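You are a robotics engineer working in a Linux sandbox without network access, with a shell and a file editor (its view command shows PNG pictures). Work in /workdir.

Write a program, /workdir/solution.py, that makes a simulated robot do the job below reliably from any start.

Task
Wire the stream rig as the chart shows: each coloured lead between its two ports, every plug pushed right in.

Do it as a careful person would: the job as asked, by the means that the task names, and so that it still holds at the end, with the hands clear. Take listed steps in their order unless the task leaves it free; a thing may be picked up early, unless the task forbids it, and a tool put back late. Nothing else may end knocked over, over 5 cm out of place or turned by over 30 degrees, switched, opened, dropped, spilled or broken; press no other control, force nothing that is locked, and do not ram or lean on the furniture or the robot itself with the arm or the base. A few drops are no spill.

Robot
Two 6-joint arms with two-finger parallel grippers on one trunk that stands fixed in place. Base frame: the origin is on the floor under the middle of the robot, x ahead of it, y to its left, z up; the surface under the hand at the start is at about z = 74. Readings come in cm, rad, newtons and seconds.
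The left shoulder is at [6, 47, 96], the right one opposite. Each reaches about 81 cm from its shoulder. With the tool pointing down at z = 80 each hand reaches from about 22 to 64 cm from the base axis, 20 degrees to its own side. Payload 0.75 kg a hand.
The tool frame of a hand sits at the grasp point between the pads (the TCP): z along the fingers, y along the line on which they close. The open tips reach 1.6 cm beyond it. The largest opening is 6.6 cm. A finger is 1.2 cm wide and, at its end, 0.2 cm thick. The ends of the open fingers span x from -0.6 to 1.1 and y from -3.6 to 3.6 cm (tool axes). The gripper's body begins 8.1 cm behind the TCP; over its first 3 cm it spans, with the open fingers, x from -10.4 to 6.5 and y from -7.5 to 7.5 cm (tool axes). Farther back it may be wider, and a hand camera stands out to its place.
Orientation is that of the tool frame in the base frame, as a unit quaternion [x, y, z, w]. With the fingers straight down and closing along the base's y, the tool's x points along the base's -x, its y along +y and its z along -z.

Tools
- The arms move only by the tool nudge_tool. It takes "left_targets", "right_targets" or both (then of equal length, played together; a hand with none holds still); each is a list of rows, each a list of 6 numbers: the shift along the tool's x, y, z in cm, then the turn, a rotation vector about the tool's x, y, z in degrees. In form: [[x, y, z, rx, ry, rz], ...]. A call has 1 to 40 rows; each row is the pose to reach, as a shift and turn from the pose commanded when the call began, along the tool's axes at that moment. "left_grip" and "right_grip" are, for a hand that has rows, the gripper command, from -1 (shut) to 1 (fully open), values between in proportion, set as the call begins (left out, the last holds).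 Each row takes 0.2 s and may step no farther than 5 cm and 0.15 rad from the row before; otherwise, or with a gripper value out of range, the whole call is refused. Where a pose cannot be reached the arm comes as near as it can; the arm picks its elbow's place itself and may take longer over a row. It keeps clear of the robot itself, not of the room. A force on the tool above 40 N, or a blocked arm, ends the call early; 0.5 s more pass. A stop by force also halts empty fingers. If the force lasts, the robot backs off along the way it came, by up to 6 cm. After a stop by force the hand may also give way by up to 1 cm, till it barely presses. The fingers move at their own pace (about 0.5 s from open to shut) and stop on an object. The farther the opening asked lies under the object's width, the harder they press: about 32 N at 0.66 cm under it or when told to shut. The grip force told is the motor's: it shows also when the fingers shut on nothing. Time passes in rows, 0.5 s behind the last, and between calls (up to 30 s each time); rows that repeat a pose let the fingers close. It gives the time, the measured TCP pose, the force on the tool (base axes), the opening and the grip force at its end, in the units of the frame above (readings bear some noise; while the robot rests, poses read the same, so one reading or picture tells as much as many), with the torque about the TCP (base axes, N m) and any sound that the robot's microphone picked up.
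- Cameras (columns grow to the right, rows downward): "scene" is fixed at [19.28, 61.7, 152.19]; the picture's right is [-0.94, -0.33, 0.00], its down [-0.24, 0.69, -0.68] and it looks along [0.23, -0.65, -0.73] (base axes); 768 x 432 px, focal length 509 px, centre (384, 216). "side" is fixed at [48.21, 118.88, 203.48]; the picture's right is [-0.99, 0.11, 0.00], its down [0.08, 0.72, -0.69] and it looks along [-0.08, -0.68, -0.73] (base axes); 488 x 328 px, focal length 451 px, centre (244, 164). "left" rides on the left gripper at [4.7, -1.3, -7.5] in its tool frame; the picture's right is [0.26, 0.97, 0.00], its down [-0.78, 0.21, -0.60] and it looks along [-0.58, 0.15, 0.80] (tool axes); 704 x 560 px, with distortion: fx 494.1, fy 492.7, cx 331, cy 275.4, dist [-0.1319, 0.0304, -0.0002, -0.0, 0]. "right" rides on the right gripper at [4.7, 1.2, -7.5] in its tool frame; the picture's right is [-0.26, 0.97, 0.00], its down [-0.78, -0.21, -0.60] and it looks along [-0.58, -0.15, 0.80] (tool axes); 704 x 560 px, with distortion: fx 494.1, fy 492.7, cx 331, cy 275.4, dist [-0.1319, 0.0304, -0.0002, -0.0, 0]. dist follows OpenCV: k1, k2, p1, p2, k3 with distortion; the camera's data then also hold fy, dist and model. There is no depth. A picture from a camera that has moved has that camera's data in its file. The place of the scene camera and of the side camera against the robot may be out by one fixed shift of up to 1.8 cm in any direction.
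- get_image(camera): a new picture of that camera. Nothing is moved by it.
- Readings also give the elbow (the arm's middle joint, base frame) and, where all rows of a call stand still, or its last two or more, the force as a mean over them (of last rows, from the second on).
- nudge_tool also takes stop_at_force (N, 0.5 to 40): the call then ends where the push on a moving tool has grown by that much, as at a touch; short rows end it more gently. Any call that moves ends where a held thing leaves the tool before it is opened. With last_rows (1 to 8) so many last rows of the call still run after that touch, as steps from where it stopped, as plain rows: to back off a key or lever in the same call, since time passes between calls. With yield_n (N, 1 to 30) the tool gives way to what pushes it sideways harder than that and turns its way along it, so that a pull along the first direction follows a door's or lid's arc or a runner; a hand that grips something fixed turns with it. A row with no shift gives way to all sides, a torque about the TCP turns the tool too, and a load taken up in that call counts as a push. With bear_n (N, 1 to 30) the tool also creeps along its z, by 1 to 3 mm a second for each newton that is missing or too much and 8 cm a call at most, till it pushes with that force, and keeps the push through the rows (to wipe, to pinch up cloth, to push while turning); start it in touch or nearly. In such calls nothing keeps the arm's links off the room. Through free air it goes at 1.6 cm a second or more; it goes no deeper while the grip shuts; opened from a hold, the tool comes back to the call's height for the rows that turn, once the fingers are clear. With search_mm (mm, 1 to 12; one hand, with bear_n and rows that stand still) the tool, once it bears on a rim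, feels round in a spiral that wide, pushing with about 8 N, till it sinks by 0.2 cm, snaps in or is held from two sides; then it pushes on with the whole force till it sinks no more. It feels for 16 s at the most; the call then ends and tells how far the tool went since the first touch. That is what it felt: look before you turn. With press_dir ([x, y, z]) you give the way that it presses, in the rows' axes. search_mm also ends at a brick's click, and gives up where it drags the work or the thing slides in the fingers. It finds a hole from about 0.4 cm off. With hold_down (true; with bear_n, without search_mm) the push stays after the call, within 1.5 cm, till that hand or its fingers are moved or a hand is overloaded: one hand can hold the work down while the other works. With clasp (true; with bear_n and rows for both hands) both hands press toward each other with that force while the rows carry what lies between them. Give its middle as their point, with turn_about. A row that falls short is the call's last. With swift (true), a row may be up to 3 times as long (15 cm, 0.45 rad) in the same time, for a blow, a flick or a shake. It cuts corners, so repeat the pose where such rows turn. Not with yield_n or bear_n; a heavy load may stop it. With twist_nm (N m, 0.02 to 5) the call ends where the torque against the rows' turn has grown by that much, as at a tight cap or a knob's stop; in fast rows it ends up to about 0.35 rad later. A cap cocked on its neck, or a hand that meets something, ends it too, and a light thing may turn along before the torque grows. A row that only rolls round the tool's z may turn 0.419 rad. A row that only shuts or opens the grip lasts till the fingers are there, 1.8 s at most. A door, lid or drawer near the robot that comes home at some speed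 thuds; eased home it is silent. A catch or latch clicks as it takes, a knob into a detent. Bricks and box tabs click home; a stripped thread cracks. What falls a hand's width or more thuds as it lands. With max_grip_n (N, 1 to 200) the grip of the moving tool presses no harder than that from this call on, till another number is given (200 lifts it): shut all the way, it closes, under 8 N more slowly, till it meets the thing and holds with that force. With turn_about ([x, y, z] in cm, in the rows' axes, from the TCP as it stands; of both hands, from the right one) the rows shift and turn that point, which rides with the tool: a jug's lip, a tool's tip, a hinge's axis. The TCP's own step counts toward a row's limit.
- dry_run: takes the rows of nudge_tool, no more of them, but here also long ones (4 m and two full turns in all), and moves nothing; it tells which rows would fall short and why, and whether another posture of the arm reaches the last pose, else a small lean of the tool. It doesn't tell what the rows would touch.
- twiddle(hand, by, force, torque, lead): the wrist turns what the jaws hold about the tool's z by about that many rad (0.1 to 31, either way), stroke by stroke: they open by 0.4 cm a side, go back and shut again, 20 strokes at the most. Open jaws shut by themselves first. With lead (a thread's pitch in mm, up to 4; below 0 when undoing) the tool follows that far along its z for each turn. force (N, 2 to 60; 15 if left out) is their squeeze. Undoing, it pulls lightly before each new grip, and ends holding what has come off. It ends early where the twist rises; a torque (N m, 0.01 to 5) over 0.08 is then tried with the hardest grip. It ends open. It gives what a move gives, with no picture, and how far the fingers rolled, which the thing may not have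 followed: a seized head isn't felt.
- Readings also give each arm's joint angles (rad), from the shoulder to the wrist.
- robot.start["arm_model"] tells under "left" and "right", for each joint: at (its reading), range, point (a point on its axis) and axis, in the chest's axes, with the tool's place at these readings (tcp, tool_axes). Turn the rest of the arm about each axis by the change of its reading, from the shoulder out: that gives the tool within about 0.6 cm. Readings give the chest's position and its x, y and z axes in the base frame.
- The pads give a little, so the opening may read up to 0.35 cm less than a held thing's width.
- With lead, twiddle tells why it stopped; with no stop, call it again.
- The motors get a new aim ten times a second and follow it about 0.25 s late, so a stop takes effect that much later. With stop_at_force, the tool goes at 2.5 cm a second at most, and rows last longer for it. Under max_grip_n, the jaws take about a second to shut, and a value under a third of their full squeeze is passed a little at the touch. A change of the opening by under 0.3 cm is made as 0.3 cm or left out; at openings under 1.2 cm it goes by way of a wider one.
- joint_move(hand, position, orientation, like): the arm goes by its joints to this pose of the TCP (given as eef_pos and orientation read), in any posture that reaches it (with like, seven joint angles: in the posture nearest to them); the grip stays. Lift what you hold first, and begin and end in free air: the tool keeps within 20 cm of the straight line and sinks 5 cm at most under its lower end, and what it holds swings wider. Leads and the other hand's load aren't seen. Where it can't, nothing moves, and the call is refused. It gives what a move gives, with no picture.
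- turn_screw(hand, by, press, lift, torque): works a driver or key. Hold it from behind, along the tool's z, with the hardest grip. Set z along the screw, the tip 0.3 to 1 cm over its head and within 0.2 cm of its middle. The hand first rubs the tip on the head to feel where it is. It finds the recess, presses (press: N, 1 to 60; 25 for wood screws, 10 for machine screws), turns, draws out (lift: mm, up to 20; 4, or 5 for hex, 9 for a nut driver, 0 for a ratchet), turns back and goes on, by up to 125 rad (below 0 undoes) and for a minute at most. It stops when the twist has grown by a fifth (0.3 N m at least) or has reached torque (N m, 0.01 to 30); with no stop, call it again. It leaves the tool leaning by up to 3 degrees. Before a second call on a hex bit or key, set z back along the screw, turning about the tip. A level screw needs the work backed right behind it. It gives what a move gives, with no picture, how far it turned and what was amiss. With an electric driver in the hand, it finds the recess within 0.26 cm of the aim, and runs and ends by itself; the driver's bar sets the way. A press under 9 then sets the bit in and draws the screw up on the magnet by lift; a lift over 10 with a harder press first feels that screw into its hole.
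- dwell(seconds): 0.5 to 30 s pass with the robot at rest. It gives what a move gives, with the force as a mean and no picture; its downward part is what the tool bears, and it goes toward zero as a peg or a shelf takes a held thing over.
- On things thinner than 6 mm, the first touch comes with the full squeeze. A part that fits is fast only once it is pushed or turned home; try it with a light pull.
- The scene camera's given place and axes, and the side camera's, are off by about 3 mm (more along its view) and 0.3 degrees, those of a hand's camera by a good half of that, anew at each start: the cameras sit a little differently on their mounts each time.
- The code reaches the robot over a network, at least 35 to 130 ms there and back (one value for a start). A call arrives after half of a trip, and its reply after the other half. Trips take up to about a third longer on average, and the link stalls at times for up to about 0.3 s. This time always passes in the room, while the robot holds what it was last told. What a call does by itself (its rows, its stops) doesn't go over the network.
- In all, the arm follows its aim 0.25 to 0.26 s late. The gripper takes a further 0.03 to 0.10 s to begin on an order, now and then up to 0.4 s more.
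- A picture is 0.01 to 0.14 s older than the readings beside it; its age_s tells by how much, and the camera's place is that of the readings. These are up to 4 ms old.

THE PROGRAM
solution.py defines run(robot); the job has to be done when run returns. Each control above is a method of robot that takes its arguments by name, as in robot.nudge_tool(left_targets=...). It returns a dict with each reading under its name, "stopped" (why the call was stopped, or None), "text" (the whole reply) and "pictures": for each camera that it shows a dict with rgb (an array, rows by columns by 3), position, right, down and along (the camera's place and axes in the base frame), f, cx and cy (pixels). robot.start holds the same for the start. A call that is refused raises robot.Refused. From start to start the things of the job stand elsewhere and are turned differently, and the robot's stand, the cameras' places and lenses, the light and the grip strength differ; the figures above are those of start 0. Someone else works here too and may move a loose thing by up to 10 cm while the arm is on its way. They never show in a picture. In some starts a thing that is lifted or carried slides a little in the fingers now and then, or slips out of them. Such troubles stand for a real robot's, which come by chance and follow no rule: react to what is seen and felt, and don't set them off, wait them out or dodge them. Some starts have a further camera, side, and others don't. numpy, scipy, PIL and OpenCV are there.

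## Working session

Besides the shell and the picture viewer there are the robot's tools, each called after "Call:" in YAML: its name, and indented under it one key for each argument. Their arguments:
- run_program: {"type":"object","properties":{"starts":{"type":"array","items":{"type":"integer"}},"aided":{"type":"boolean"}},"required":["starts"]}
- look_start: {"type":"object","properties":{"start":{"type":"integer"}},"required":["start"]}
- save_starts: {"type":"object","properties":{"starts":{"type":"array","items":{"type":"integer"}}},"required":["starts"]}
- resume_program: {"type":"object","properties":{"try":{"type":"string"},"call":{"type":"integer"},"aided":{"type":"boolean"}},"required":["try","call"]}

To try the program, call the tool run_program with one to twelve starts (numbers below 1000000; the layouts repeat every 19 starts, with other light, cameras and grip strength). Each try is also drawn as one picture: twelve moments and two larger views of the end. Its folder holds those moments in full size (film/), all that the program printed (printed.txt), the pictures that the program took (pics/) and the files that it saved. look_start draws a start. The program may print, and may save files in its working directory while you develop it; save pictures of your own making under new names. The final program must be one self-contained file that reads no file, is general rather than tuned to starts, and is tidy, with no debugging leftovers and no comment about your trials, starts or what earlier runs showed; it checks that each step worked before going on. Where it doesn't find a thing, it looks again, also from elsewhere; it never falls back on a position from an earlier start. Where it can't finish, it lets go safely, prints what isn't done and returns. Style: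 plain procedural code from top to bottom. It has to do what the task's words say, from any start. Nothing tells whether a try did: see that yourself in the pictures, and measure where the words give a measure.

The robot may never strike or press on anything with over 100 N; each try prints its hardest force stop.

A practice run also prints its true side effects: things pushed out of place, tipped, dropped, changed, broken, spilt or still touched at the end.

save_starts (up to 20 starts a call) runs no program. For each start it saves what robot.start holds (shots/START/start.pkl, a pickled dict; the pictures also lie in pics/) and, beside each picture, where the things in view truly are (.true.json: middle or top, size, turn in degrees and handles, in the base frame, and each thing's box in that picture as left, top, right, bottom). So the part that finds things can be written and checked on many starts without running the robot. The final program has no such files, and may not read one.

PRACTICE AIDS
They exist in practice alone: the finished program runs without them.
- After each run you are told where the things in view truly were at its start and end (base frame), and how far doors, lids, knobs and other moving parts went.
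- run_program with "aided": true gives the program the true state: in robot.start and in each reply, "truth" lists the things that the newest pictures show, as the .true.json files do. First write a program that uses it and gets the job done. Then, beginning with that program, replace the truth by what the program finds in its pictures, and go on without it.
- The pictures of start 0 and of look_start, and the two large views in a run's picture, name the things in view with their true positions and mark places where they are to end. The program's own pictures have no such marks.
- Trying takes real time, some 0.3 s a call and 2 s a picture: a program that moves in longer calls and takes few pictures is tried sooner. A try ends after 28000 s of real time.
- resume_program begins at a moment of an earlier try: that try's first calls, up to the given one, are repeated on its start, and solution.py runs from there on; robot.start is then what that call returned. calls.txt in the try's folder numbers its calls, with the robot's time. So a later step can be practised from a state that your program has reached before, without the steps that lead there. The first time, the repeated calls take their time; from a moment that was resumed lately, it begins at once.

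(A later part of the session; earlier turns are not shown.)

Call:
run_program:
  starts: [101,102,103,104,105,106,107,108,109,110,111,112]

```text
start 101: the program ran to its end; ended at 966 s after 713 calls; force stops 0; side effects: none; picture: runs/046_start101/film.png
truly, at the start (base frame, cm): blue lead middle [26.9, 25.7, 74.3]; blue plug middle [37.2, 28.8, 74.7], turned -88.0 degrees; blue plug middle [37.4, 23.6, 74.7], turned -88.0 degrees; red lead middle [35.7, 31.2, 74.4]; red plug middle [46.0, 31.4, 74.5], turned -104.0 degrees; red plug middle [44.7, 26.3, 74.5], turned -104.0 degrees; black lead middle [36.1, 16.0, 74.3]; black plug middle [46.1, 18.4, 74.6], turned -91.0 degrees; black plug middle [46.0, 13.2, 74.6], turned -91.0 degrees; purple lead middle [34.4, 2.6, 74.3]; purple plug middle [43.5, 7.7, 74.5], turned -75.0 degrees; purple plug middle [44.8, 2.6, 74.5], turned -75.0 degrees; yellow lead middle [27.2, -1.0, 74.4]; yellow plug middle [37.6, -2.0, 74.7], turned -108.0 degrees; yellow plug middle [35.8, -7.0, 74.7], turned -112.0 degrees; orange lead middle [33.9, -10.4, 74.3]
truly, at the end (base frame, cm): blue lead middle [38.6, 31.9, 76.6]; blue plug middle [47.5, 42.2, 78.0], turned -89.0 degrees; blue plug middle [47.6, 21.4, 78.0], turned -90.0 degrees; red lead middle [38.7, 17.1, 76.8]; red plug middle [47.2, 27.4, 78.0], turned -90.0 degrees; red plug middle [47.2, 6.6, 77.9], turned -90.0 degrees; black lead middle [37.5, 34.7, 76.2]; black plug middle [47.1, 37.8, 78.0], turned -90.0 degrees; black plug middle [47.2, 31.8, 78.0], turned -90.0 degrees; purple lead middle [37.3, -0.8, 76.1]; purple plug middle [47.2, 2.2, 78.0], turned -90.0 degrees; purple plug middle [47.2, -3.8, 77.9], turned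 -90.0 degrees; yellow lead middle [37.7, 14.1, 76.1]; yellow plug middle [47.6, 17.0, 78.0], turned -90.0 degrees; yellow plug middle [47.6, 11.0, 77.9], turned -89.0 degrees; orange lead middle [38.2, -19.9, 77.1]
Setback: the left hand can't reach [-1.1 -4.9  5.3].
Setback: a finger landed on something beside the red plug.
Every plug was seen to be home in its port.

start 102: the program ran to its end; ended at 1177 s after 835 calls; force stops 2, the hardest at 40 N; side effects: none; picture: runs/046_start102/film.png
truly, at the start (base frame, cm): blue lead middle [29.9, 28.8, 74.3]; blue plug middle [40.5, 30.0, 74.7], turned -98.0 degrees; blue plug middle [39.8, 24.8, 74.7], turned -98.0 degrees; red lead middle [36.7, 16.8, 74.3]; red plug middle [46.9, 18.9, 74.5], turned -93.0 degrees; red plug middle [46.6, 13.7, 74.5], turned -93.0 degrees; black lead middle [33.7, 8.2, 74.3]; black plug middle [43.9, 9.5, 74.6], turned -98.0 degrees; black plug middle [43.2, 4.3, 74.6], turned -98.0 degrees; purple lead middle [34.0, 0.0, 74.4]; purple plug middle [44.2, -2.5, 74.5], turned -118.0 degrees; purple plug middle [41.3, -7.7, 74.6], turned -122.0 degrees; yellow lead middle [40.0, -8.3, 74.3]; yellow plug middle [50.4, -9.3, 74.7], turned -111.0 degrees; yellow plug middle [48.6, -14.2, 74.7], turned -110.0 degrees; orange lead middle [32.4, -23.7, 74.3]
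truly, at the end (base frame, cm): blue lead middle [43.9, 21.1, 76.4]; blue plug middle [52.6, 32.1, 78.0], turned -87.0 degrees; blue plug middle [52.6, 11.4, 78.0], turned -90.0 degrees; red lead middle [43.8, 7.2, 76.7]; red plug middle [52.2, 17.4, 78.0], turned -89.0 degrees; red plug middle [52.2, -3.4, 78.1], turned -91.0 degrees; black lead middle [42.4, 24.7, 76.6]; black plug middle [52.1, 27.8, 78.0], turned -90.0 degrees; black plug middle [52.2, 21.8, 78.0], turned -90.0 degrees; purple lead middle [42.3, -10.7, 76.4]; purple plug middle [52.2, -7.8, 78.0], turned -90.0 degrees; purple plug middle [52.2, -13.8, 78.0], turned -90.0 degrees; yellow lead middle [42.7, 4.0, 76.1]; yellow plug middle [52.6, 7.0, 78.0], turned -90.0 degrees; yellow plug middle [52.6, 1.0, 78.0], turned -90.0 degrees; orange lead middle [43.3, -29.9, 76.5]
Setback: the green cable was not pinched properly.
Setback: the black cable was not pinched properly.
Setback: the purple plug was not gripped properly.
Setback: a finger landed on something beside the black plug.
Every plug was seen to be home in its port.

start 103: the program ran to its end; ended at 3437 s after 2233 calls; force stops 2, the hardest at 46 N; side effects: none; picture: runs/046_start103/film.png
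truly, at the start (base frame, cm): blue lead middle [35.4, 29.9, 74.3]; blue plug middle [46.1, 29.5, 74.7], turned -106.0 degrees; blue plug middle [44.7, 24.6, 74.7], turned -106.0 degrees; red lead middle [34.2, 11.9, 74.3]; red plug middle [43.3, 16.7, 74.5], turned -75.0 degrees; red plug middle [44.6, 11.6, 74.5], turned -75.0 degrees; black lead middle [26.0, 2.8, 74.4]; black plug middle [34.9, 8.2, 74.6], turned -72.0 degrees; black plug middle [35.9, 3.5, 74.7], turned -70.0 degrees; purple lead middle [36.0, 3.6, 74.3]; purple plug middle [46.0, 6.7, 74.5], turned -87.0 degrees; purple plug middle [46.2, 1.5, 74.5], turned -87.0 degrees; yellow lead middle [33.9, -16.8, 74.3]; yellow plug middle [42.2, -10.3, 74.7], turned -66.0 degrees; yellow plug middle [44.3, -15.1, 74.7], turned -66.0 degrees; orange lead middle [31.6, -24.3, 74.3]
truly, at the end (base frame, cm): blue lead middle [32.5, 27.3, 75.9]; blue plug middle [47.4, 32.1, 78.0], turned -88.0 degrees; blue plug middle [33.0, 23.5, 75.0], turned -40.0 degrees; red lead middle [30.6, -26.5, 74.6]; red plug middle [40.2, -28.4, 74.7], turned -113.0 degrees; red plug middle [40.2, -30.5, 74.6], turned -99.0 degrees; black lead middle [45.1, 33.0, 76.7]; black plug middle [43.2, 26.0, 74.9], turned 108.0 degrees; black plug middle [39.7, 25.1, 75.0], turned 176.0 degrees; purple lead middle [29.4, -18.9, 74.6]; purple plug middle [39.7, -17.9, 74.5], turned -103.0 degrees; purple plug middle [38.2, -25.8, 75.3], turned -120.0 degrees; yellow lead middle [37.8, 4.1, 76.4]; yellow plug middle [47.6, 1.0, 78.0], turned 90.0 degrees; yellow plug middle [47.6, 7.0, 78.0], turned 90.0 degrees; orange lead middle [38.4, -29.3, 76.1]
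back: the black plug is not where it was seen.
Setback: the black plug is not where it was seen.
Setback: the black plug is not where it was seen.
Setback: the yellow plug sits badly in the fingers.
Setback: the black cable was not pinched properly.
Setback: stopped in row 3 (left hand): the force on the tool passed its limit at 46 N (the readings are from after the stop); the commanded pose is now the measured one.
Setback: stopped in row 2 (left hand): the force on the tool passed its limit at 40 N (the readings are from after the stop); the commanded pose is now the measured one.
Setback: the black lead is out of reach.
Setback: the black cable was not pinched properly.
Setback: the yellow plug did not go into MINI PC LAN.
Setback: a finger landed on something beside the yellow plug.
Setback: the black cable was not pinched properly.
Setback: a finger landed on something beside the yellow plug.
Setback: the yellow cable was not pinched properly.
Setback: the yellow plug is out of reach.
Setback: the blue plug was not gripped properly.
Setback: the blue plug was not gripped properly.
Setback: the blue plug was not gripped properly.
Setback: the blue plug was not gripped properly.
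Setback: the blue plug was not gripped properly.
Setback: the blue plug was not gripped properly.
Setback: a finger landed on something beside the blue plug.
Setback: the blue plug was not gripped properly.
Setback: the blue plug was not gripped properly.
Setback: the blue plug was not gripped properly.
Setback: the blue plug was not gripped properly.
Setback: the blue plug was not gripped properly.
Setback: the blue plug was not gripped properly.
Setback: the blue plug was not gripped properly.
Setback: the blue plug was not gripped properly.
Setback: the blue plug was not gripped properly.
Setback: the blue plug was not gripped properly.
Setback: the blue plug was not gripped properly.
Setback: the blue plug was not gripped properly.
Setback: the blue plug was not gripped properly.
Setback: the blue plug was not gripped properly.
Setback: the blue plug was not gripped properly.
Setback: the blue plug was not gripped properly.
Setback: the blue plug was not gripped properly.
Setback: the blue plug was not gripped properly.
Setback: the blue plug was not gripped properly.
Setback: the blue plug was not gripped properly.
Setback: the blue plug was not gripped properly.
Not done: CONSOLE VIDEO, CAPTURE VIDEO, CAPTURE USB, ROUTER LAN 1, MINI PC USB 1, MINI PC USB 2, INTERFACE USB.

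start 104: the program ran to its end; ended at 843 s after 623 calls; force stops 0; side effects: none; picture: runs/046_start104/film.png
truly, at the start (base frame, cm): blue lead middle [33.6, 20.3, 74.3]; blue plug middle [41.9, 27.0, 74.7], turned -65.0 degrees; blue plug middle [44.1, 22.3, 74.7], turned -65.0 degrees; red lead middle [32.9, 10.0, 74.3]; red plug middle [41.2, 16.2, 74.5], turned -68.0 degrees; red plug middle [43.1, 11.3, 74.5], turned -68.0 degrees; black lead middle [35.6, -2.1, 74.3]; black plug middle [43.8, 4.0, 74.6], turned -67.0 degrees; black plug middle [45.7, -0.8, 74.6], turned -71.0 degrees; purple lead middle [31.5, -7.6, 74.4]; purple plug middle [41.4, -7.5, 74.6], turned -103.0 degrees; purple plug middle [41.6, -10.3, 74.5], turned -95.0 degrees; yellow lead middle [35.1, -15.0, 74.3]; yellow plug middle [45.5, -16.8, 74.7], turned -113.0 degrees; yellow plug middle [43.1, -21.4, 74.7], turned -114.0 degrees; orange lead middle [27.6, -34.9, 74.3]
truly, at the end (base frame, cm): blue lead middle [38.9, 17.1, 76.0]; blue plug middle [47.5, 27.1, 78.0], turned -89.0 degrees; blue plug middle [47.6, 6.4, 78.0], turned -90.0 degrees; red lead middle [38.8, 2.1, 76.2]; red plug middle [47.2, 12.4, 77.9], turned -89.0 degrees; red plug middle [47.2, -8.4, 78.0], turned -92.0 degrees; black lead middle [37.4, 19.8, 76.6]; black plug middle [47.2, 22.8, 78.0], turned -90.0 degrees; black plug middle [47.2, 16.8, 78.0], turned -90.0 degrees; purple lead middle [37.3, -15.8, 76.1]; purple plug middle [47.2, -12.8, 77.9], turned -90.0 degrees; purple plug middle [47.2, -18.8, 78.0], turned -90.0 degrees; yellow lead middle [37.7, -1.2, 76.3]; yellow plug middle [47.6, 2.0, 78.0], turned -90.0 degrees; yellow plug middle [47.6, -4.0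, 78.0], turned -90.0 degrees; orange lead middle [38.3, -34.8, 76.3]
Setback: the black cable was not pinched properly.
Every plug was seen to be home in its port.

start 105: the program ran to its end; ended at 976 s after 708 calls; force stops 1, the hardest at 40 N; side effects: none; picture: runs/046_start105/film.png
truly, at the start (base frame, cm): blue lead middle [32.1, 33.0, 74.3]; blue plug middle [42.6, 30.6, 74.7], turned -117.0 degrees; blue plug middle [40.2, 26.0, 74.7], turned -117.0 degrees; red lead middle [31.1, 19.9, 74.3]; red plug middle [41.4, 18.3, 74.5], turned -113.0 degrees; red plug middle [39.3, 13.6, 74.5], turned -113.0 degrees; black lead middle [31.2, 4.7, 74.4]; black plug middle [40.9, 8.0, 74.7], turned -86.0 degrees; black plug middle [41.2, 2.8, 74.6], turned -86.0 degrees; purple lead middle [41.2, 7.8, 74.3]; purple plug middle [51.5, 7.3, 74.5], turned -107.0 degrees; purple plug middle [50.0, 2.3, 74.5], turned -107.0 degrees; yellow lead middle [40.3, -11.4, 74.3]; yellow plug middle [48.2, -4.7, 74.7], turned -64.0 degrees; yellow plug middle [50.5, -9.3, 74.7], turned -64.0 degrees; orange lead middle [36.5, -26.5, 74.3]
truly, at the end (base frame, cm): blue lead middle [43.8, 21.9, 76.2]; blue plug middle [52.6, 32.2, 78.0], turned -90.0 degrees; blue plug middle [52.5, 11.4, 78.0], turned -91.0 degrees; red lead middle [43.7, 7.0, 76.8]; red plug middle [52.2, 17.4, 78.0], turned -90.0 degrees; red plug middle [52.2, -3.4, 78.0], turned -90.0 degrees; black lead middle [42.5, 24.9, 76.2]; black plug middle [52.1, 27.8, 78.0], turned -90.0 degrees; black plug middle [52.2, 21.8, 78.0], turned -90.0 degrees; purple lead middle [42.3, -10.8, 76.3]; purple plug middle [52.2, -7.8, 77.9], turned -90.0 degrees; purple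 plug middle [52.2, -13.8, 78.1], turned -90.0 degrees; yellow lead middle [42.7, 4.0, 76.1]; yellow plug middle [52.6, 7.0, 78.0], turned -90.0 degrees; yellow plug middle [52.6, 1.0, 78.0], turned -90.0 degrees; orange lead middle [43.3, -30.0, 76.5]
Every plug was seen to be home in its port.

start 106: the program ran to its end; ended at 937 s after 690 calls; force stops 0; side effects: none; picture: runs/046_start106/film.png
truly, at the start (base frame, cm): blue lead middle [35.9, 26.0, 74.3]; blue plug middle [43.9, 33.2, 74.7], turned -62.0 degrees; blue plug middle [46.1, 28.5, 74.7], turned -61.0 degrees; red lead middle [32.3, 18.9, 74.4]; red plug middle [41.9, 22.7, 74.6], turned -83.0 degrees; red plug middle [42.7, 17.4, 74.5], turned -85.0 degrees; black lead middle [37.6, 6.5, 74.3]; black plug middle [46.5, 11.3, 74.6], turned -76.0 degrees; black plug middle [47.8, 6.3, 74.6], turned -76.0 degrees; purple lead middle [39.7, -0.7, 74.3]; purple plug middle [50.0, 0.8, 74.5], turned -97.0 degrees; purple plug middle [49.4, -4.4, 74.5], turned -97.0 degrees; yellow lead middle [39.9, -13.7, 74.3]; yellow plug middle [49.5, -9.4, 74.7], turned -80.0 degrees; yellow plug middle [50.4, -14.6, 74.7], turned -80.0 degrees; orange lead middle [28.4, -17.0, 74.3]
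truly, at the end (base frame, cm): blue lead middle [43.7, 21.8, 76.4]; blue plug middle [52.6, 32.2, 78.0], turned -89.0 degrees; blue plug middle [52.6, 11.4, 77.9], turned -90.0 degrees; red lead middle [43.8, 7.1, 76.5]; red plug middle [52.2, 17.4, 78.0], turned -90.0 degrees; red plug middle [52.2, -3.4, 78.0], turned -91.0 degrees; black lead middle [42.5, 24.9, 76.2]; black plug middle [52.1, 27.8, 78.0], turned -90.0 degrees; black plug middle [52.2, 21.8, 78.0], turned -90.0 degrees; purple lead middle [42.3, -10.8, 76.1]; purple plug middle [52.2, -7.8, 77.9], turned -90.0 degrees; purple plug middle [52.2, -13.8, 77.9], turned -90.0 degrees; yellow lead middle [42.6, 4.0, 76.6]; yellow plug middle [52.6, 7.0, 78.0], turned -90.0 degrees; yellow plug middle [52.6, 1.0, 78.0], turned -90.0 degrees; orange lead middle [43.2, -30.0, 76.4]
Every plug was seen to be home in its port.

start 107: the program ran to its end; ended at 1193 s after 831 calls; force stops 0; side effects: none; picture: runs/046_start107/film.png
truly, at the start (base frame, cm): blue lead middle [35.1, 38.5, 74.3]; blue plug middle [45.5, 40.7, 74.7], turned -92.0 degrees; blue plug middle [45.3, 35.5, 74.7], turned -92.0 degrees; red lead middle [36.7, 22.5, 74.4]; red plug middle [46.2, 27.0, 74.5], turned -79.0 degrees; red plug middle [46.9, 21.9, 74.5], turned -78.0 degrees; black lead middle [38.8, 16.2, 74.4]; black plug middle [48.8, 14.6, 74.6], turned -113.0 degrees; black plug middle [47.2, 10.3, 74.6], turned -112.0 degrees; purple lead middle [34.9, -0.3, 74.3]; purple plug middle [44.1, 4.5, 74.5], turned -77.0 degrees; purple plug middle [45.3, -0.5, 74.5], turned -77.0 degrees; yellow lead middle [36.4, -8.2, 74.3]; yellow plug middle [46.7, -6.5, 74.7], turned -95.0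 degrees; yellow plug middle [46.2, -11.7, 74.7], turned -95.0 degrees; orange lead middle [38.8, -16.0, 74.3]
truly, at the end (base frame, cm): blue lead middle [43.7, 26.8, 76.7]; blue plug middle [52.6, 37.2, 78.0], turned -90.0 degrees; blue plug middle [52.6, 16.4, 78.0], turned -90.0 degrees; red lead middle [43.9, 12.0, 76.2]; red plug middle [52.2, 22.4, 77.9], turned -89.0 degrees; red plug middle [52.2, 1.7, 78.0], turned -91.0 degrees; black lead middle [42.6, 30.0, 76.1]; black plug middle [52.2, 32.8, 78.0], turned -90.0 degrees; black plug middle [52.2, 26.8, 78.0], turned -90.0 degrees; purple lead middle [42.3, -5.8, 76.1]; purple plug middle [52.2, -2.8, 77.9], turned -90.0 degrees; purple plug middle [52.2, -8.8, 78.0], turned -90.0 degrees; yellow lead middle [42.9, 9.5, 76.6]; yellow plug middle [52.6, 6.0, 78.0], turned 90.0 degrees; yellow plug middle [52.6, 12.0, 78.0], turned 90.0 degrees; orange lead middle [43.3, -24.9, 76.5]
Setback: stopped in row 6 (left hand): the held thing left the tool; the commanded pose is now the measured one.
Setback: the yellow plug is not where it was seen.
Setback: the yellow plug is not where it was seen.
Setback: stopped in row 6 (left hand): the held thing left the tool; the commanded pose is now the measured one.
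Every plug was seen to be home in its port.

start 108: the program ran to its end; ended at 3264 s after 2129 calls; force stops 3, the hardest at 49 N; side effects: none; picture: runs/046_start108/film.png
truly, at the start (base frame, cm): blue lead middle [35.2, 26.7, 74.3]; blue plug middle [45.0, 31.0, 74.7], turned -80.0 degrees; blue plug middle [45.9, 25.9, 74.7], turned -80.0 degrees; red lead middle [28.5, 12.1, 74.3]; red plug middle [38.9, 12.5, 74.5], turned -103.0 degrees; red plug middle [37.7, 7.4, 74.5], turned -103.0 degrees; black lead middle [35.2, 0.6, 74.3]; black plug middle [44.4, 5.0, 74.6], turned -79.0 degrees; black plug middle [45.4, -0.1, 74.6], turned -79.0 degrees; purple lead middle [31.2, -14.6, 74.5]; purple plug middle [38.8, -7.4, 74.5], turned -59.0 degrees; purple plug middle [40.9, -11.6, 74.6], turned -57.0 degrees; yellow lead middle [31.9, -18.8, 74.3]; yellow plug middle [42.6, -17.6, 74.7], turned -96.0 degrees; yellow plug middle [41.0, -24.0, 74.7], turned -104.0 degrees; orange lead middle [25.5, -32.7, 74.3]
truly, at the end (base frame, cm): blue lead middle [38.7, 16.5, 77.3]; blue plug middle [47.6, 27.2, 78.0], turned -90.0 degrees; blue plug middle [47.5, 6.5, 78.0], turned -93.0 degrees; red lead middle [38.8, 1.9, 78.1]; red plug middle [47.2, -8.4, 78.0], turned 89.0 degrees; red plug middle [47.2, 12.4, 78.0], turned 90.0 degrees; black lead middle [37.7, 20.0, 76.2]; black plug middle [47.2, 22.8, 78.0], turned -90.0 degrees; black plug middle [47.2, 16.8, 78.0], turned -90.0 degrees; purple lead middle [42.4, -20.0, 76.1]; purple plug middle [47.2, -18.8, 78.0], turned 91.0 degrees; purple plug middle [47.1, -12.9, 77.9], turned 95.0 degrees; yellow lead middle [37.7, -1.1, 76.2]; yellow plug middle [47.6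, 2.0, 78.0], turned -90.0 degrees; yellow plug middle [47.6, -4.0, 78.0], turned -90.0 degrees; orange lead middle [40.1, -31.6, 77.3]
Setback: the purple plug was not gripped properly.
Setback: the purple cable was not pinched properly.
Setback: the purple cable was not pinched properly.
Setback: the purple plug was not gripped properly.
Setback: a finger landed on something beside the black plug.
Setback: stopped in row 2 (right hand): the held thing left the tool; the commanded pose is now the measured one.
Setback: the purple cable was not pinched properly.
Setback: the purple plug was not gripped properly.
Setback: stopped in row 8 (right hand): the arm was blocked; the commanded pose is now the measured one.
Setback: the purple cable was not pinched properly.
Setback: the purple plug is not where it was seen.
Setback: the purple plug is not where it was seen.
Setback: the purple plug was not gripped properly.
Setback: the purple cable was not pinched properly.
Setback: the purple plug is out of reach.
Setback: a finger landed on something beside the purple plug.
Setback: the purple plug is not where it was seen.
Setback: the purple plug was not gripped properly.
Setback: the purple plug was not gripped properly.
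Setback: the purple cable was not pinched properly.
Setback: the purple plug was not gripped properly.
Setback: the purple plug was not gripped properly.
Setback: the purple cable was not pinched properly.
Setback: a finger landed on something beside the purple plug.
Setback: stopped in row 5 (right hand): the force on the tool passed its limit at 49 N (the readings are from after the stop); the commanded pose is now the measured one.
Setback: stopped in row 4 (right hand): the force on the tool passed its limit at 43 N (the readings are from after the stop); the commanded pose is now the measured one.
Setback: stopped in row 5 (right hand): the force on the tool passed its limit at 43 N (the readings are from after the stop); the commanded pose is now the measured one.
Setback: a finger landed on something beside the purple plug.
Setback: the purple plug was not gripped properly.
Setback: the purple plug was not gripped properly.
Setback: the green plug did not go into INTERFACE MIC.
Not done: MINI PC USB 2.

start 109: the program ran to its end; ended at 1019 s after 723 calls; force stops 0; side effects: none; picture: runs/046_start109/film.png
truly, at the start (base frame, cm): blue lead middle [31.2, 36.1, 74.3]; blue plug middle [41.8, 36.7, 74.7], turned -101.0 degrees; blue plug middle [40.9, 31.6, 74.7], turned -101.0 degrees; red lead middle [40.9, 18.4, 74.3]; red plug middle [49.7, 23.8, 74.5], turned -72.0 degrees; red plug middle [51.3, 18.9, 74.5], turned -72.0 degrees; black lead middle [34.3, 9.8, 74.3]; black plug middle [43.1, 15.1, 74.6], turned -74.0 degrees; black plug middle [44.5, 10.1, 74.6], turned -74.0 degrees; purple lead middle [35.1, 1.3, 74.3]; purple plug middle [45.0, 4.4, 74.5], turned -87.0 degrees; purple plug middle [45.3, -0.8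, 74.5], turned -87.0 degrees; yellow lead middle [36.2, -6.6, 74.3]; yellow plug middle [46.5, -4.5, 74.7], turned -93.0 degrees; yellow plug middle [46.2, -9.7, 74.7], turned -93.0 degrees; orange lead middle [39.2, -22.1, 74.3]
truly, at the end (base frame, cm): blue lead middle [43.8, 26.9, 76.2]; blue plug middle [52.6, 37.2, 78.0], turned -90.0 degrees; blue plug middle [52.6, 16.4, 78.0], turned -90.0 degrees; red lead middle [43.8, 12.1, 76.6]; red plug middle [52.2, 22.4, 78.0], turned -89.0 degrees; red plug middle [52.2, 1.6, 78.0], turned -91.0 degrees; black lead middle [42.5, 29.8, 76.5]; black plug middle [52.2, 32.8, 78.0], turned -90.0 degrees; black plug middle [52.2, 26.8, 78.0], turned -90.0 degrees; purple lead middle [42.3, -5.8, 76.2]; purple plug middle [52.2, -2.8, 78.0], turned -90.0 degrees; purple plug middle [52.2, -8.8, 78.0], turned -90.0 degrees; yellow lead middle [42.8, 9.6, 76.7]; yellow plug middle [52.6, 12.0, 78.0], turned -90.0 degrees; yellow plug middle [52.6, 6.0, 78.0], turned -90.0 degrees; orange lead middle [43.4, -24.3, 76.5]
Every plug was seen to be home in its port.

start 110: the program ran to its end; ended at 1056 s after 733 calls; force stops 0; side effects: none; picture: runs/046_start110/film.png
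truly, at the start (base frame, cm): blue lead middle [36.3, 17.8, 74.3]; blue plug middle [46.6, 16.0, 74.7], turned -109.0 degrees; blue plug middle [44.9, 11.1, 74.7], turned -109.0 degrees; red lead middle [25.1, 7.7, 74.3]; red plug middle [33.1, 14.3, 74.5], turned -65.0 degrees; red plug middle [35.3, 9.6, 74.5], turned -65.0 degrees; black lead middle [35.3, 5.3, 74.3]; black plug middle [45.9, 5.0, 74.6], turned -126.0 degrees; black plug middle [42.8, 0.8, 74.6], turned -126.0 degrees; purple lead middle [28.4, -9.6, 74.3]; purple plug middle [38.6, -7.4, 74.5], turned -92.0 degrees; purple plug middle [38.4, -12.5, 74.5], turned -92.0 degrees; yellow lead middle [26.8, -17.8, 74.3]; yellow plug middle [37.2, -17.0, 74.7], turned -100.0 degrees; yellow plug middle [36.3, -22.1, 74.7], turned -100.0 degrees; orange lead middle [25.3, -36.1, 74.3]
truly, at the end (base frame, cm): blue lead middle [38.9, 17.1, 76.1]; blue plug middle [47.6, 27.2, 78.0], turned -90.0 degrees; blue plug middle [47.6, 6.4, 78.0], turned -90.0 degrees; red lead middle [38.9, 2.0, 76.2]; red plug middle [47.2, 12.4, 78.0], turned -90.0 degrees; red plug middle [47.2, -8.4, 78.0], turned -90.0 degrees; black lead middle [38.2, 17.1, 76.5]; black plug middle [47.2, 22.8, 78.0], turned -90.0 degrees; black plug middle [47.2, 16.8, 78.0], turned -90.0 degrees; purple lead middle [37.3, -15.7, 76.1]; purple plug middle [47.2, -12.8, 78.0], turned -90.0 degrees; purple plug middle [47.2, -18.8, 77.9], turned -90.0 degrees; yellow lead middle [38.4, -0.1, 76.2]; yellow plug middle [47.6, -4.0, 78.0], turned -90.0 degrees; yellow plug middle [47.5, 2.0, 78.0], turned -89.0 degrees; orange lead middle [38.2, -34.6, 76.7]
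Setback: the black cable was not pinched properly.
Every plug was seen to be home in its port.

start 111: the program ran to its end; ended at 925 s after 679 calls; force stops 0; side effects: none; picture: runs/046_start111/film.png
truly, at the start (base frame, cm): blue lead middle [39.6, 34.0, 74.3]; blue plug middle [50.3, 33.6, 74.7], turned -106.0 degrees; blue plug middle [48.9, 28.6, 74.7], turned -106.0 degrees; red lead middle [32.8, 17.7, 74.3]; red plug middle [41.6, 23.1, 74.5], turned -72.0 degrees; red plug middle [43.1, 18.2, 74.5], turned -77.0 degrees; black lead middle [41.4, 12.9, 74.3]; black plug middle [51.4, 14.7, 74.6], turned -95.0 degrees; black plug middle [51.0, 9.5, 74.6], turned -95.0 degrees; purple lead middle [35.0, 0.3, 74.3]; purple plug middle [45.1, 3.0, 74.5], turned -89.0 degrees; purple plug middle [45.2, -2.2, 74.5], turned -89.0 degrees; yellow lead middle [38.7, -9.2, 74.3]; yellow plug middle [49.0, -7.5, 74.7], turned -95.0 degrees; yellow plug middle [48.6, -12.6, 74.7], turned -95.0 degrees; orange lead middle [38.7, -16.1, 74.3]
truly, at the end (base frame, cm): blue lead middle [43.7, 26.8, 76.2]; blue plug middle [52.5, 37.2, 78.0], turned -89.0 degrees; blue plug middle [52.6, 16.4, 78.0], turned -90.0 degrees; red lead middle [43.9, 12.1, 76.1]; red plug middle [52.2, 22.4, 78.0], turned -89.0 degrees; red plug middle [52.2, 1.7, 78.0], turned -90.0 degrees; black lead middle [42.6, 29.8, 76.2]; black plug middle [52.2, 32.8, 78.0], turned -90.0 degrees; black plug middle [52.2, 26.8, 78.0], turned -90.0 degrees; purple lead middle [42.3, -5.8, 76.2]; purple plug middle [52.2, -2.8, 78.0], turned -90.0 degrees; purple plug middle [52.2, -8.8, 78.0], turned -90.0 degrees; yellow lead middle [42.7, 9.2, 76.1];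 yellow plug middle [52.6, 12.0, 78.0], turned -90.0 degrees; yellow plug middle [52.6, 6.0, 78.0], turned -90.0 degrees; orange lead middle [43.3, -25.0, 76.7]
Every plug was seen to be home in its port.

start 112: the program ran to its end; ended at 1056 s after 753 calls; force stops 0; side effects: none; picture: runs/046_start112/film.png
truly, at the start (base frame, cm): blue lead middle [41.1, 33.5, 74.3]; blue plug middle [48.9, 40.8, 74.7], turned -61.0 degrees; blue plug middle [51.4, 36.2, 74.7], turned -61.0 degrees; red lead middle [31.7, 26.9, 74.3]; red plug middle [42.1, 27.0, 74.5], turned -102.0 degrees; red plug middle [40.9, 22.0, 74.5], turned -104.0 degrees; black lead middle [33.8, 12.7, 74.3]; black plug middle [43.3, 16.6, 74.6], turned -83.0 degrees; black plug middle [43.9, 11.4, 74.6], turned -83.0 degrees; purple lead middle [39.0, 4.3, 74.3]; purple plug middle [48.9, 7.3, 74.5], turned -87.0 degrees; purple plug middle [49.2, 2.1, 74.5], turned -87.0 degrees; yellow lead middle [38.2, -13.8, 74.3]; yellow plug middle [45.5, -6.4, 74.7], turned -59.0 degrees; yellow plug middle [48.2, -10.8, 74.7], turned -59.0 degrees; orange lead middle [39.1, -24.6, 74.3]
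truly, at the end (base frame, cm): blue lead middle [43.7, 26.6, 76.5]; blue plug middle [52.6, 37.2, 78.0], turned -90.0 degrees; blue plug middle [52.6, 16.4, 78.0], turned -90.0 degrees; red lead middle [43.8, 12.0, 76.6]; red plug middle [52.2, 22.4, 77.9], turned -90.0 degrees; red plug middle [52.2, 1.6, 78.0], turned -90.0 degrees; black lead middle [42.4, 29.7, 76.8]; black plug middle [52.2, 32.8, 78.0], turned -90.0 degrees; black plug middle [52.2, 26.8, 78.0], turned -90.0 degrees; purple lead middle [42.3, -5.8, 76.1]; purple plug middle [52.2, -2.8, 77.9], turned -90.0 degrees; purple plug middle [52.2, -8.8, 77.9], turned -90.0 degrees; yellow lead middle [42.7, 8.9, 76.0]; yellow plug middle [52.6, 12.0, 77.9], turned -90.0 degrees; yellow plug middle [52.6, 6.0, 78.0], turned -90.0 degrees; orange lead middle [43.3, -24.7, 76.6]
Setback: a finger landed on something beside the purple plug.
Setback: stopped in row 6 (left hand): the held thing left the tool; the commanded pose is now the measured one.
Every plug was seen to be home in its port.
```

View /workdir/runs/046_start103/film.png

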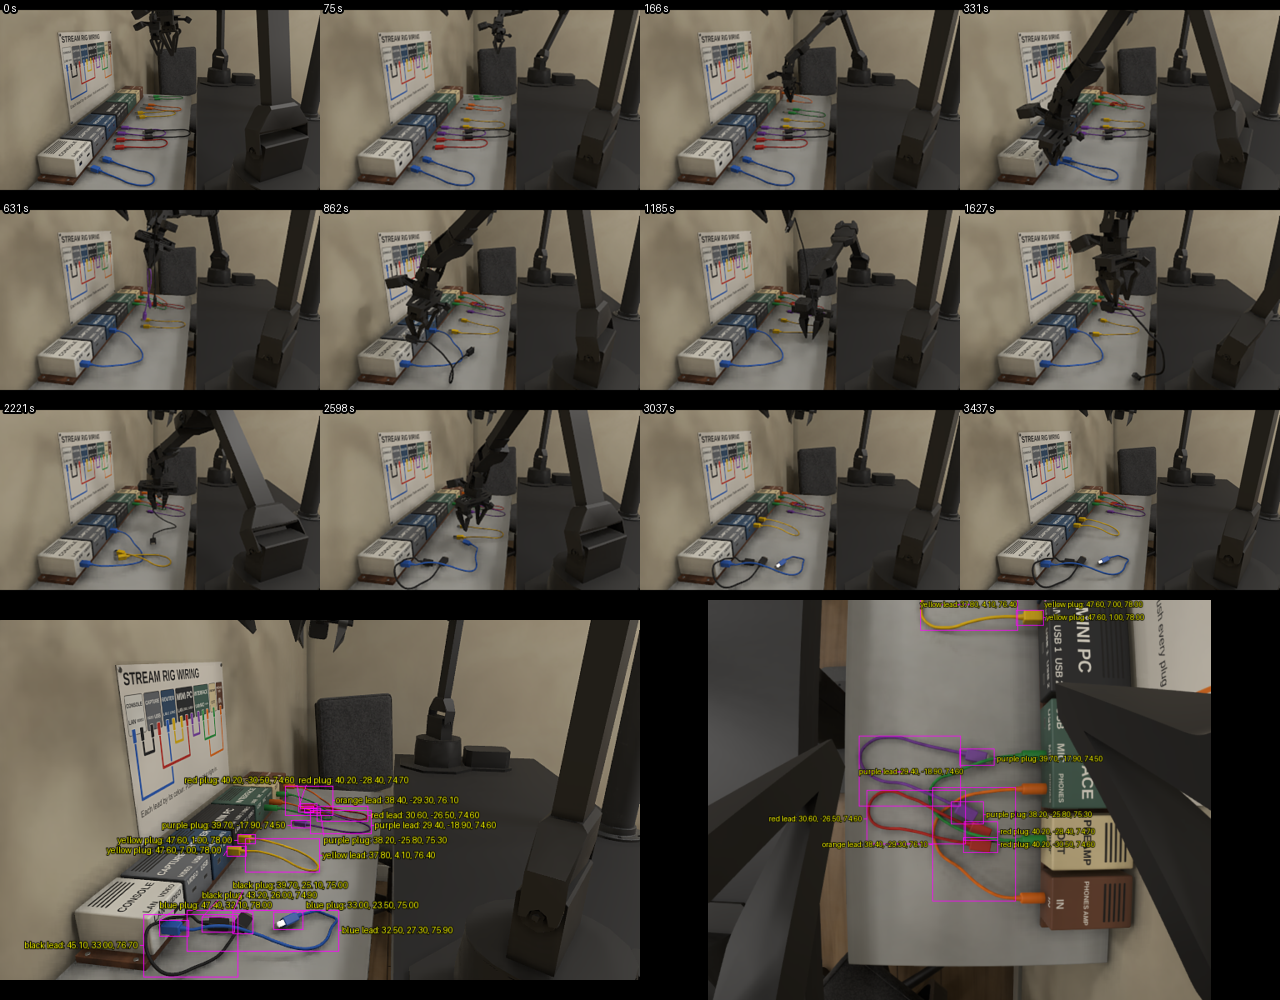

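View /workdir/runs/046_start108/film.png

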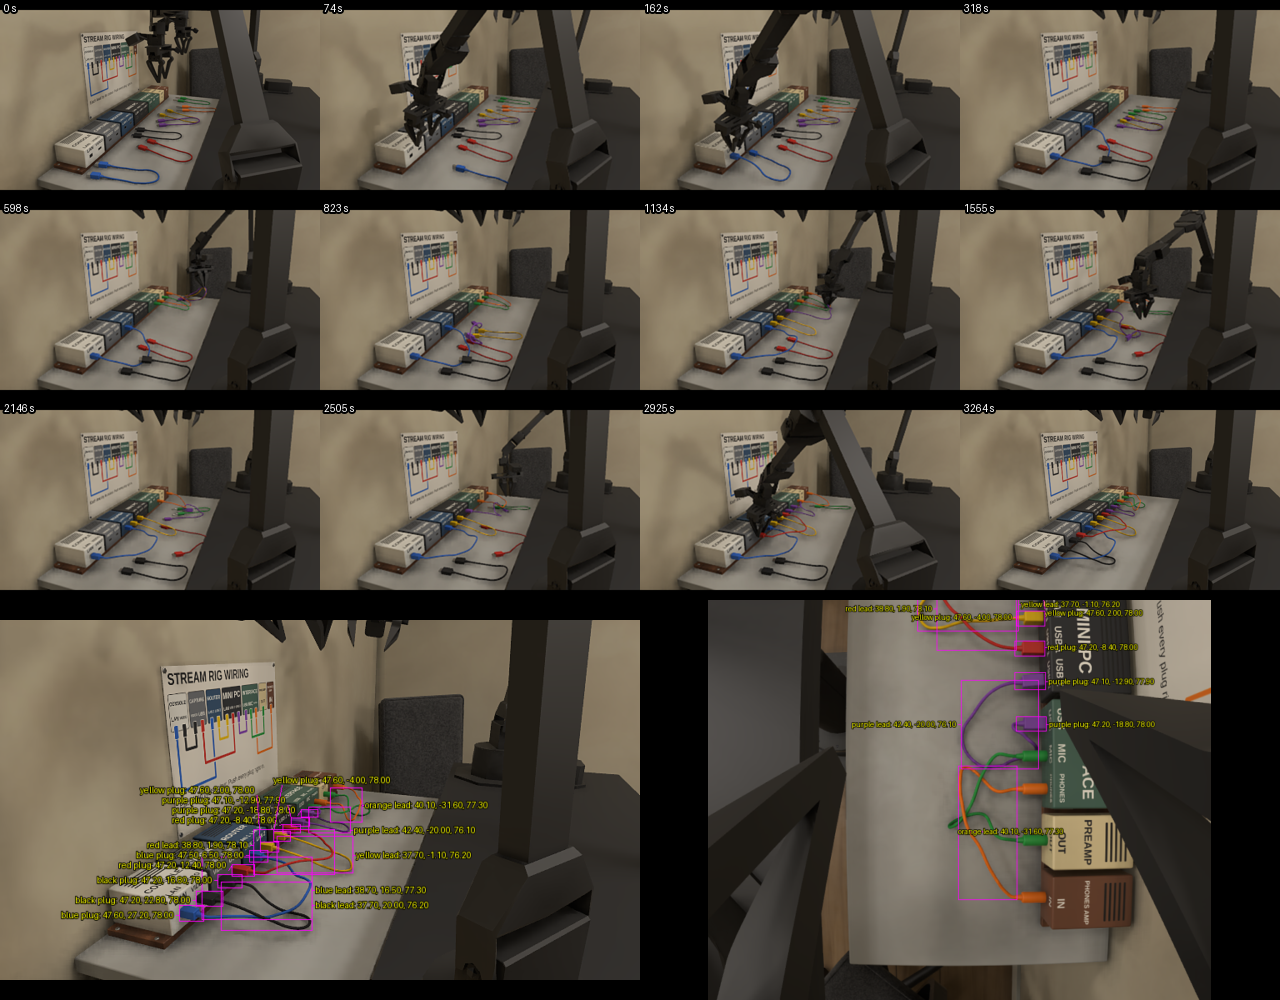

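```bash
cd /workdir; cat runs/046_start103/printed.txt | uniq -c; ls runs/046_start103 runs/046_start103/pics | head -30; ls runs/046_start103/pics | wc -l; head -c 1500 runs/046_start103/calls.txt; cat src/debug_tail.py; cat dev/rl.py; nproc
```

```text
      1 Setback: a finger landed on something beside the black plug.
      1 Setback: the black cable was not pinched properly.
      1 Setback: the yellow cable was not pinched properly.
      1 Setback: the black plug is not where it was seen.
      1 Setback: the yellow plug did not go into ROUTER LAN 2.
      2 Setback: the black cable was not pinched properly.
      1 Setback: the yellow cable was not pinched properly.
      1 Setback: the black cable was not pinched properly.
      1 Setback: the black plug is not where it was seen.
      1 Setback: the black cable was not pinched properly.
      1 Setback: the black lead is out of reach.
      1 Setback: the black cable was not pinched properly.
      1 Setback: the black plug is not where it was seen.
      1 Setback: the black cable was not pinched properly.
      3 Setback: the black plug is not where it was seen.
      1 Setback: the yellow plug sits badly in the fingers.
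      1 Setback: the black cable was not pinched properly.
      1 Setback: stopped in row 3 (left hand): the force on the tool passed its limit at 46 N (the readings are from after the stop); the commanded pose is now the measured one.
      1 Setback: stopped in row 2 (left hand): the force on the tool passed its limit at 40 N (the readings are from after the stop); the commanded pose is now the measured one.
      1 Setback: the black lead is out of reach.
      1 Setback: the black cable was not pinched properly.
      1 Setback: the yellow plug did not go into MINI PC LAN.
      1 Setback: a finger landed on something beside the yellow plug.
      1 Setback: the black cable was not pinched properly.
      1 Setback: a finger landed on something beside the yellow plug.
      1 Setback: the yellow cable was not pinched properly.
      1 Setback: the yellow plug is out of reach.
      6 Setback: the blue plug was not gripped properly.
      1 Setback: a finger landed on something beside the blue plug.
     21 Setback: the blue plug was not gripped properly.
      1 Not done: CONSOLE VIDEO, CAPTURE VIDEO, CAPTURE USB, ROUTER LAN 1, MINI PC USB 1, MINI PC USB 2, INTERFACE USB.
runs/046_start103:
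calls.txt
film
film.png
pics
printed.txt
solution.py

runs/046_start103/pics:
000_left.json
000_left.png
000_right.json
000_right.png
000_scene.json
000_scene.png
000_side.json
000_side.png
001_left.json
001_left.png
002_right.json
002_right.png
006_left.json
006_left.png
008_left.json
008_left.png
011_left.json
011_left.png
013_left.json
013_left.png
017_right.json
1082
1 0.1 s get_image
2 2.1 s get_image
3 6.6 s nudge_tool
4 7.8 s nudge_tool
5 7.9 s get_image
6 10.0 s nudge_tool
7 10.1 s get_image
8 13.0 s nudge_tool
9 13.1 s get_image
10 15.6 s nudge_tool
11 15.7 s get_image
12 19.8 s nudge_tool
13 23.2 s nudge_tool
14 23.3 s get_image
15 25.4 s nudge_tool
16 25.5 s get_image
17 28.3 s nudge_tool
18 28.4 s get_image
19 30.9 s nudge_tool
20 31.0 s get_image
21 35.4 s nudge_tool
22 35.5 s get_image
23 36.1 s get_image
24 42.3 s nudge_tool
25 43.3 s nudge_tool
26 44.5 s nudge_tool
27 45.3 s nudge_tool
28 47.5 s nudge_tool
29 48.4 s nudge_tool
30 50.0 s nudge_tool
31 51.6 s nudge_tool
32 53.2 s nudge_tool
33 54.8 s nudge_tool
34 56.2 s nudge_tool
35 57.6 s nudge_tool
36 59.4 s nudge_tool
37 61.0 s nudge_tool
38 62.0 s nudge_tool
39 63.1 s nudge_tool
40 64.1 s nudge_tool
41 66.7 s nudge_tool
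42 66.8 s get_image
43 67.3 s get_image
44 74.7 s nudge_tool
45 78.5 s nudge_tool
46 79.5 s nudge_tool
47 80.4 s nudge_tool
48 81.2 s nudge_tool
49 83.4 s nudge_tool
50 84.4 s nudge_tool
51 86.0 s nudge_tool
52 87.6 s nudge_tool
53 89.4 s nudge_tool
54 92.6 s nudge_tool
55 94.0 s nudge_tool
56 95.3 s nudge_tool
57 97.1 s nudge_tool
58 98.7 s nudge_tool
59 99.7 s nudge_tool
60 100.9 s nudge_tool
61 101.9 s nudge_tool
62 105.3 s nudge_tool
63 108.3 s nudge_tool
64 108.3 s get_image
65 109.0 s get_image
66 116.1 s nudge_tool
67 116.2 s get_image
68 117.8 s nudge_tool
69 118.5 s nudge_tool
70 119.5 s nudge_tool
71 120.5 s nudge_tool
72 122.1 s nudge_tool
73 123
# ---------------- development wrapper ----------------
import resource, pickle, time, sys, traceback
np.set_printoptions(precision=2, suppress=True, linewidth=200)
_LOG, _TR, _JOB, _V, _TABLES = [], open("trace.txt", "w"), [], [], []
def _t(*a): print(*a, file=_TR, flush=True)
def _ypr(p): return np.degrees(Rotation.from_matrix(p[:3, :3]).as_euler("ZYX"))
def _wrap(name, after=None, before=None):
    f = globals()[name]
    def g(*a, **k):
        if before: before(*a, **k)
        r = f(*a, **k)
        if after: after(r, *a, **k)
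        return r
    globals()[name] = g
def _caller():
    n = [f.name for f in traceback.extract_stack() if f.name not in ("g", "_caller", "<lambda>", "drive", "next_step", "<listcomp>") and not f.name.startswith("_a")]
    return "/".join(n[n.index("_run") + 2:][-3:]) if "_run" in n else ""
def _a_study(v, job, hand, pic):
    if not _JOB: _JOB.append(job)
    ok, jpg = cv2.imencode(".jpg", pic["rgb"], [cv2.IMWRITE_JPEG_QUALITY, 98, cv2.IMWRITE_JPEG_SAMPLING_FACTOR, cv2.IMWRITE_JPEG_SAMPLING_FACTOR_444])
    _LOG.append(dict(tag=_caller(), hand=hand, pic={k: x for k, x in pic.items() if k != "rgb"}, png=jpg, camera=v["camera"], tool=v["camera"] @ inverse(mount(job, hand)),
                     width=job.reading[hand + "_width"], gaps=dict(job.gaps), held=job.held and dict(job.held), fits=[], errors=job.errors.copy(), clock=job.reading["clock"]))
    v["id"] = len(_LOG) - 1
    _t(f"   pic {v['id']} {hand[0]} {_LOG[-1]['tag']} marks {_M[0]} {len(job.sightings) > _M[1]}", _M[2]); _M[1] = len(job.sightings)
_M = [0, 0, 0]
def _a_locate(r, view, guess, *a): _M[0], _M[2] = (r[2] < 1).sum(), step_between(guess, r[0])[:3]
_wrap("locate", _a_locate)
def _a_nudge(stop, job, hand, rows, opening=None, **k):
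    r = job.reading; T = tool_pose(job, hand); e = Rotation.from_matrix(T[:3, :3] @ DOWN.T).as_euler("ZXY", degrees=True)
    extra = " ".join(l for l in r["text"].split("\n") if not l.startswith(("left", "right", "chest", "clock", "stop")))
    if job.held and job.held["hand"] == hand:
        P = T @ job.held["pose"]; extra += f" | tip {apply(P, [PLUGS[job.held['kind']]['tip'], 0, 0]) - seat(job.held['port'])[:3, 3]} {_ypr(P).round(1)}"
    _t(f"      {r['clock']:.1f} {hand[0]} {_caller()}", T[:3, 3], (e * [1, 1, -1]).round(0), "F", np.round(r[hand + "_contact_force"]), "w", r[hand + "_width"], (stop or "")[:80], extra)
def _nm(p): return ("K" if p["colour"] == "black" else p["colour"][0].upper()) + ("lr"[p["port"] != _JOB[0].wiring.index(p["colour"])] if "port" in p else "")
def _pl(p): return f"{_nm(p)}({middle(p)[0]:.1f},{middle(p)[1]:.1f},{heading(p['pose']) * 57.3:.0f}{'E' * int(abs(p['pose'][2, 2]) < .5)};{p.get('worth', 0):.2f})"
def _a_note(r, job, views):
    for v in views: _LOG[v["id"]]["fits"] += [(p["kind"], p["pose"], 1) for ps in job.loose.values() for p in ps]
    _t("   loose", " ".join(_pl(p) for ps in job.loose.values() for p in ps), "lacking", r)
_FITS = []
def _a_fit(fit, v, *a, **k): _FITS.append((v["id"], fit)); del _FITS[:-12]
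def _best(n):
    k, fit = max([f for f in _FITS[-n:] if f[0] == _FITS[-1][0]], key=lambda f: f[1]["match"]); _LOG[k]["fits"].append((fit["kind"], fit["pose"], fit["match"]))
    return f"at {fit['pose'][:3, 3]} ypr {_ypr(fit['pose']).round(1)} match {fit['match']:.2f} seen {fit['seen']:.2f}"
def _a_gap(r, job, v, port, outs):
    s = _best(len(outs))
    if len(outs) > 1 or r is None or r > 0.3: _t("   gap", "near" if len(outs) > 1 else "far", job.wiring[port], port, r and round(r, 2), s)
def _a_survey(T, job):
    cs = [_nm(p)[0] for p in T.plugs[::2]]; live = [any(p["port"] not in job.gaps for p in T.plugs[k:k + 2]) for k in range(0, len(T.plugs), 2)]
    _TABLES.append(dict(plugs=T.plugs, lines=T.lines, under=T.under, passes=T.passes, crowded=T.crowded, pics=[k for k, e in enumerate(_LOG) if e["tag"].startswith("survey/look")][-2:], gaps=dict(job.gaps), clock=job.reading["clock"], errors=job.errors.copy(), arms=job.arms))
    _t(f"   plan #{len(_TABLES) - 1} | un", *[f"{cs[a]}<{cs[b]}" for a, b in zip(*np.nonzero(T.under)) if live[a] or live[b]], *["lost" + _nm(p) for p in T.plugs if "lost" in p])
def _a_plan(r, job, T): _t(f"   moves {getattr(job, 'plan_cost', 0):.1f}", " ".join(_nm(p) + ("" if y is None else ">%d" % y) for p, y in r))
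_wrap("survey", _a_survey)
def _a_again(r, job, plug, hand, tilt):
    _LOG[r[1]["id"]]["fits"].append((r[0]["kind"], r[0]["pose"], 1)); _t("   again", _pl(r[0]), "z", r[0]["pose"][2, 3].round(2), _ypr(r[0]["pose"]).round(0))
_wrap("study", _a_study); _wrap("nudge", _a_nudge); _wrap("note_plugs", _a_note); _wrap("fit_plug", _a_fit); _wrap("gap_at", _a_gap); _wrap("plan", _a_plan); _wrap("find_again", _a_again)
_wrap("see_held", lambda r, job: _t("   held", _best(12), "shift", (inverse(_V[0]) @ job.held["pose"])[:3, 3], _ypr(inverse(_V[0]) @ job.held["pose"]).round(1)), lambda job: _V.__setitem__(slice(None), [job.held["pose"]]))
_wrap("handle", before=lambda job, table, plug, place=None: _t(f"== {job.reading['clock']:.0f}s", _pl(plug)))
_wrap("move_plug", before=lambda job, plug, place=None, height=None: height and _t(f"== {job.reading['clock']:.0f}s UNHOOK", _pl(plug)))
_wrap("carry", before=lambda job, table, colour, y: _t(f"== {job.reading['clock']:.0f}s carry {colour} %.0f,%.0f>%.0f" % (*table.lines[colour][len(table.lines[colour]) // 2], y)))
_wrap("tug", before=lambda job, table, plug: _t("   drag"))
_wrap("take_cable", before=lambda job, colour, hand, route: _t("   pinch", hand, route[0][:3, 3], route[-1][:3, 3]))
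_wrap("push_again", before=lambda job, port: _t(f"== {job.reading['clock']:.0f}s push_again", port, job.gaps[port]))
_wrap("take_hold", before=lambda job, hand, plug, tilt, room, entry=None, lift=0.2: _t("   take", hand, round(np.degrees(tilt)), np.array(room), lift))
_wrap("overlay", lambda r, view, plug: (r[0] is not None or r[1]) and _t("   overlay", view["id"], r[0] is not None and "%.1f,%.1f" % tuple(r[0][:2]), "%.1f" % r[1]))
_wrap("take_hold", lambda r, job, *a: r and _t("!! AMISS EDGE", job.reading[job.held["hand"] + "_width"]))
_wrap("put_down", before=lambda job, place=None: _t("   put", None if place is None else "%.1f,%.1f,%d" % (*middle(job.held | {"pose": place})[:2], heading(place) * 57.3)))
_wrap("shove", lambda r, job, trim, lag: _t("   shove", job.held["port"], job.held["kind"], r))
_wrap("recover", before=lambda job: sys.exc_info()[0] is not Amiss and (_t("!! AMISS BUG", traceback.format_exc()), print(traceback.format_exc()[-400:])))
_init = Amiss.__init__
def _amiss(self, *a): _t("!! AMISS", *a); _init(self, *a)
Amiss.__init__ = _amiss
_main = run
def _run(robot):
    t = time.time()
    try: _main(robot)
    finally:
        pickle.dump(_LOG, open("log.pkl", "wb")); pickle.dump(_TABLES, open("tables.pkl", "wb"))
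        print(f"real {time.time() - t:.0f}s cpu {time.process_time():.0f}s pics {len(_LOG)} rss {resource.getrusage(resource.RUSAGE_SELF).ru_maxrss // 1024}")
        if _JOB: _t("rig", rig_pose(_JOB[0])[:3, 3], _JOB[0].errors[3], "gaps", {k: round(g, 2) for k, g in sorted(_JOB[0].gaps.items())})
run = _run
import sys,pickle,glob; sys.path.insert(0,'/workdir/dev')
from sol import *
from mont import mont
np.set_printoptions(precision=2,suppress=True,linewidth=200)
def rundir(tag): return sorted(glob.glob('/workdir/runs/*'+tag))[-1]
def load(tag): return pickle.load(open(rundir(tag)+'/log.pkl','rb'))
def view_of(e):
    pic=dict(e['pic'],rgb=cv2.imdecode(e['png'],1)); v=develop(pic,e['hand'],e['width']); v['camera']=e['camera']; return v
def bgr(v): return np.uint8(255*np.clip(v['rgb'][...,::-1]/255,0,1)**.7).copy()
def draw(v,kind,pose,im,col=(0,255,255)):
    pts,n=outline(PARTS[kind],inverse(pose)@v['camera'])
    for p in project(v['camera'],apply(pose,pts)): cv2.circle(im,tuple(np.int32(np.clip(p,-999,1999)*16)),14,col,-1,cv2.LINE_AA,4)
    return im
def ypr(p): return np.degrees(Rotation.from_matrix(p[:3,:3]).as_euler('ZYX'))
if __name__=='__main__':
    L=load(sys.argv[1]); cols=int(sys.argv[2]); sc=float(sys.argv[3]); crop=sys.argv[4]; ims=[]
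    for k in sys.argv[5:]:
        e=L[int(k)]; v=view_of(e); im=bgr(v)
        for kind,pose,m in e['fits']: draw(v,kind,pose,im)
        if crop!='-':
            a,b,c,d=map(int,crop.split(',')); im=im[b:d,a:c].copy()
        cv2.putText(im,k+' '+e['tag'].replace('/look/study','').split('/')[-1],(3,int(16/sc)),0,.5/sc,(0,255,255),max(1,int(1/sc+.4))); ims.append(im)
    mont(ims,cols,'/workdir/view/a.png',sc)
2
```

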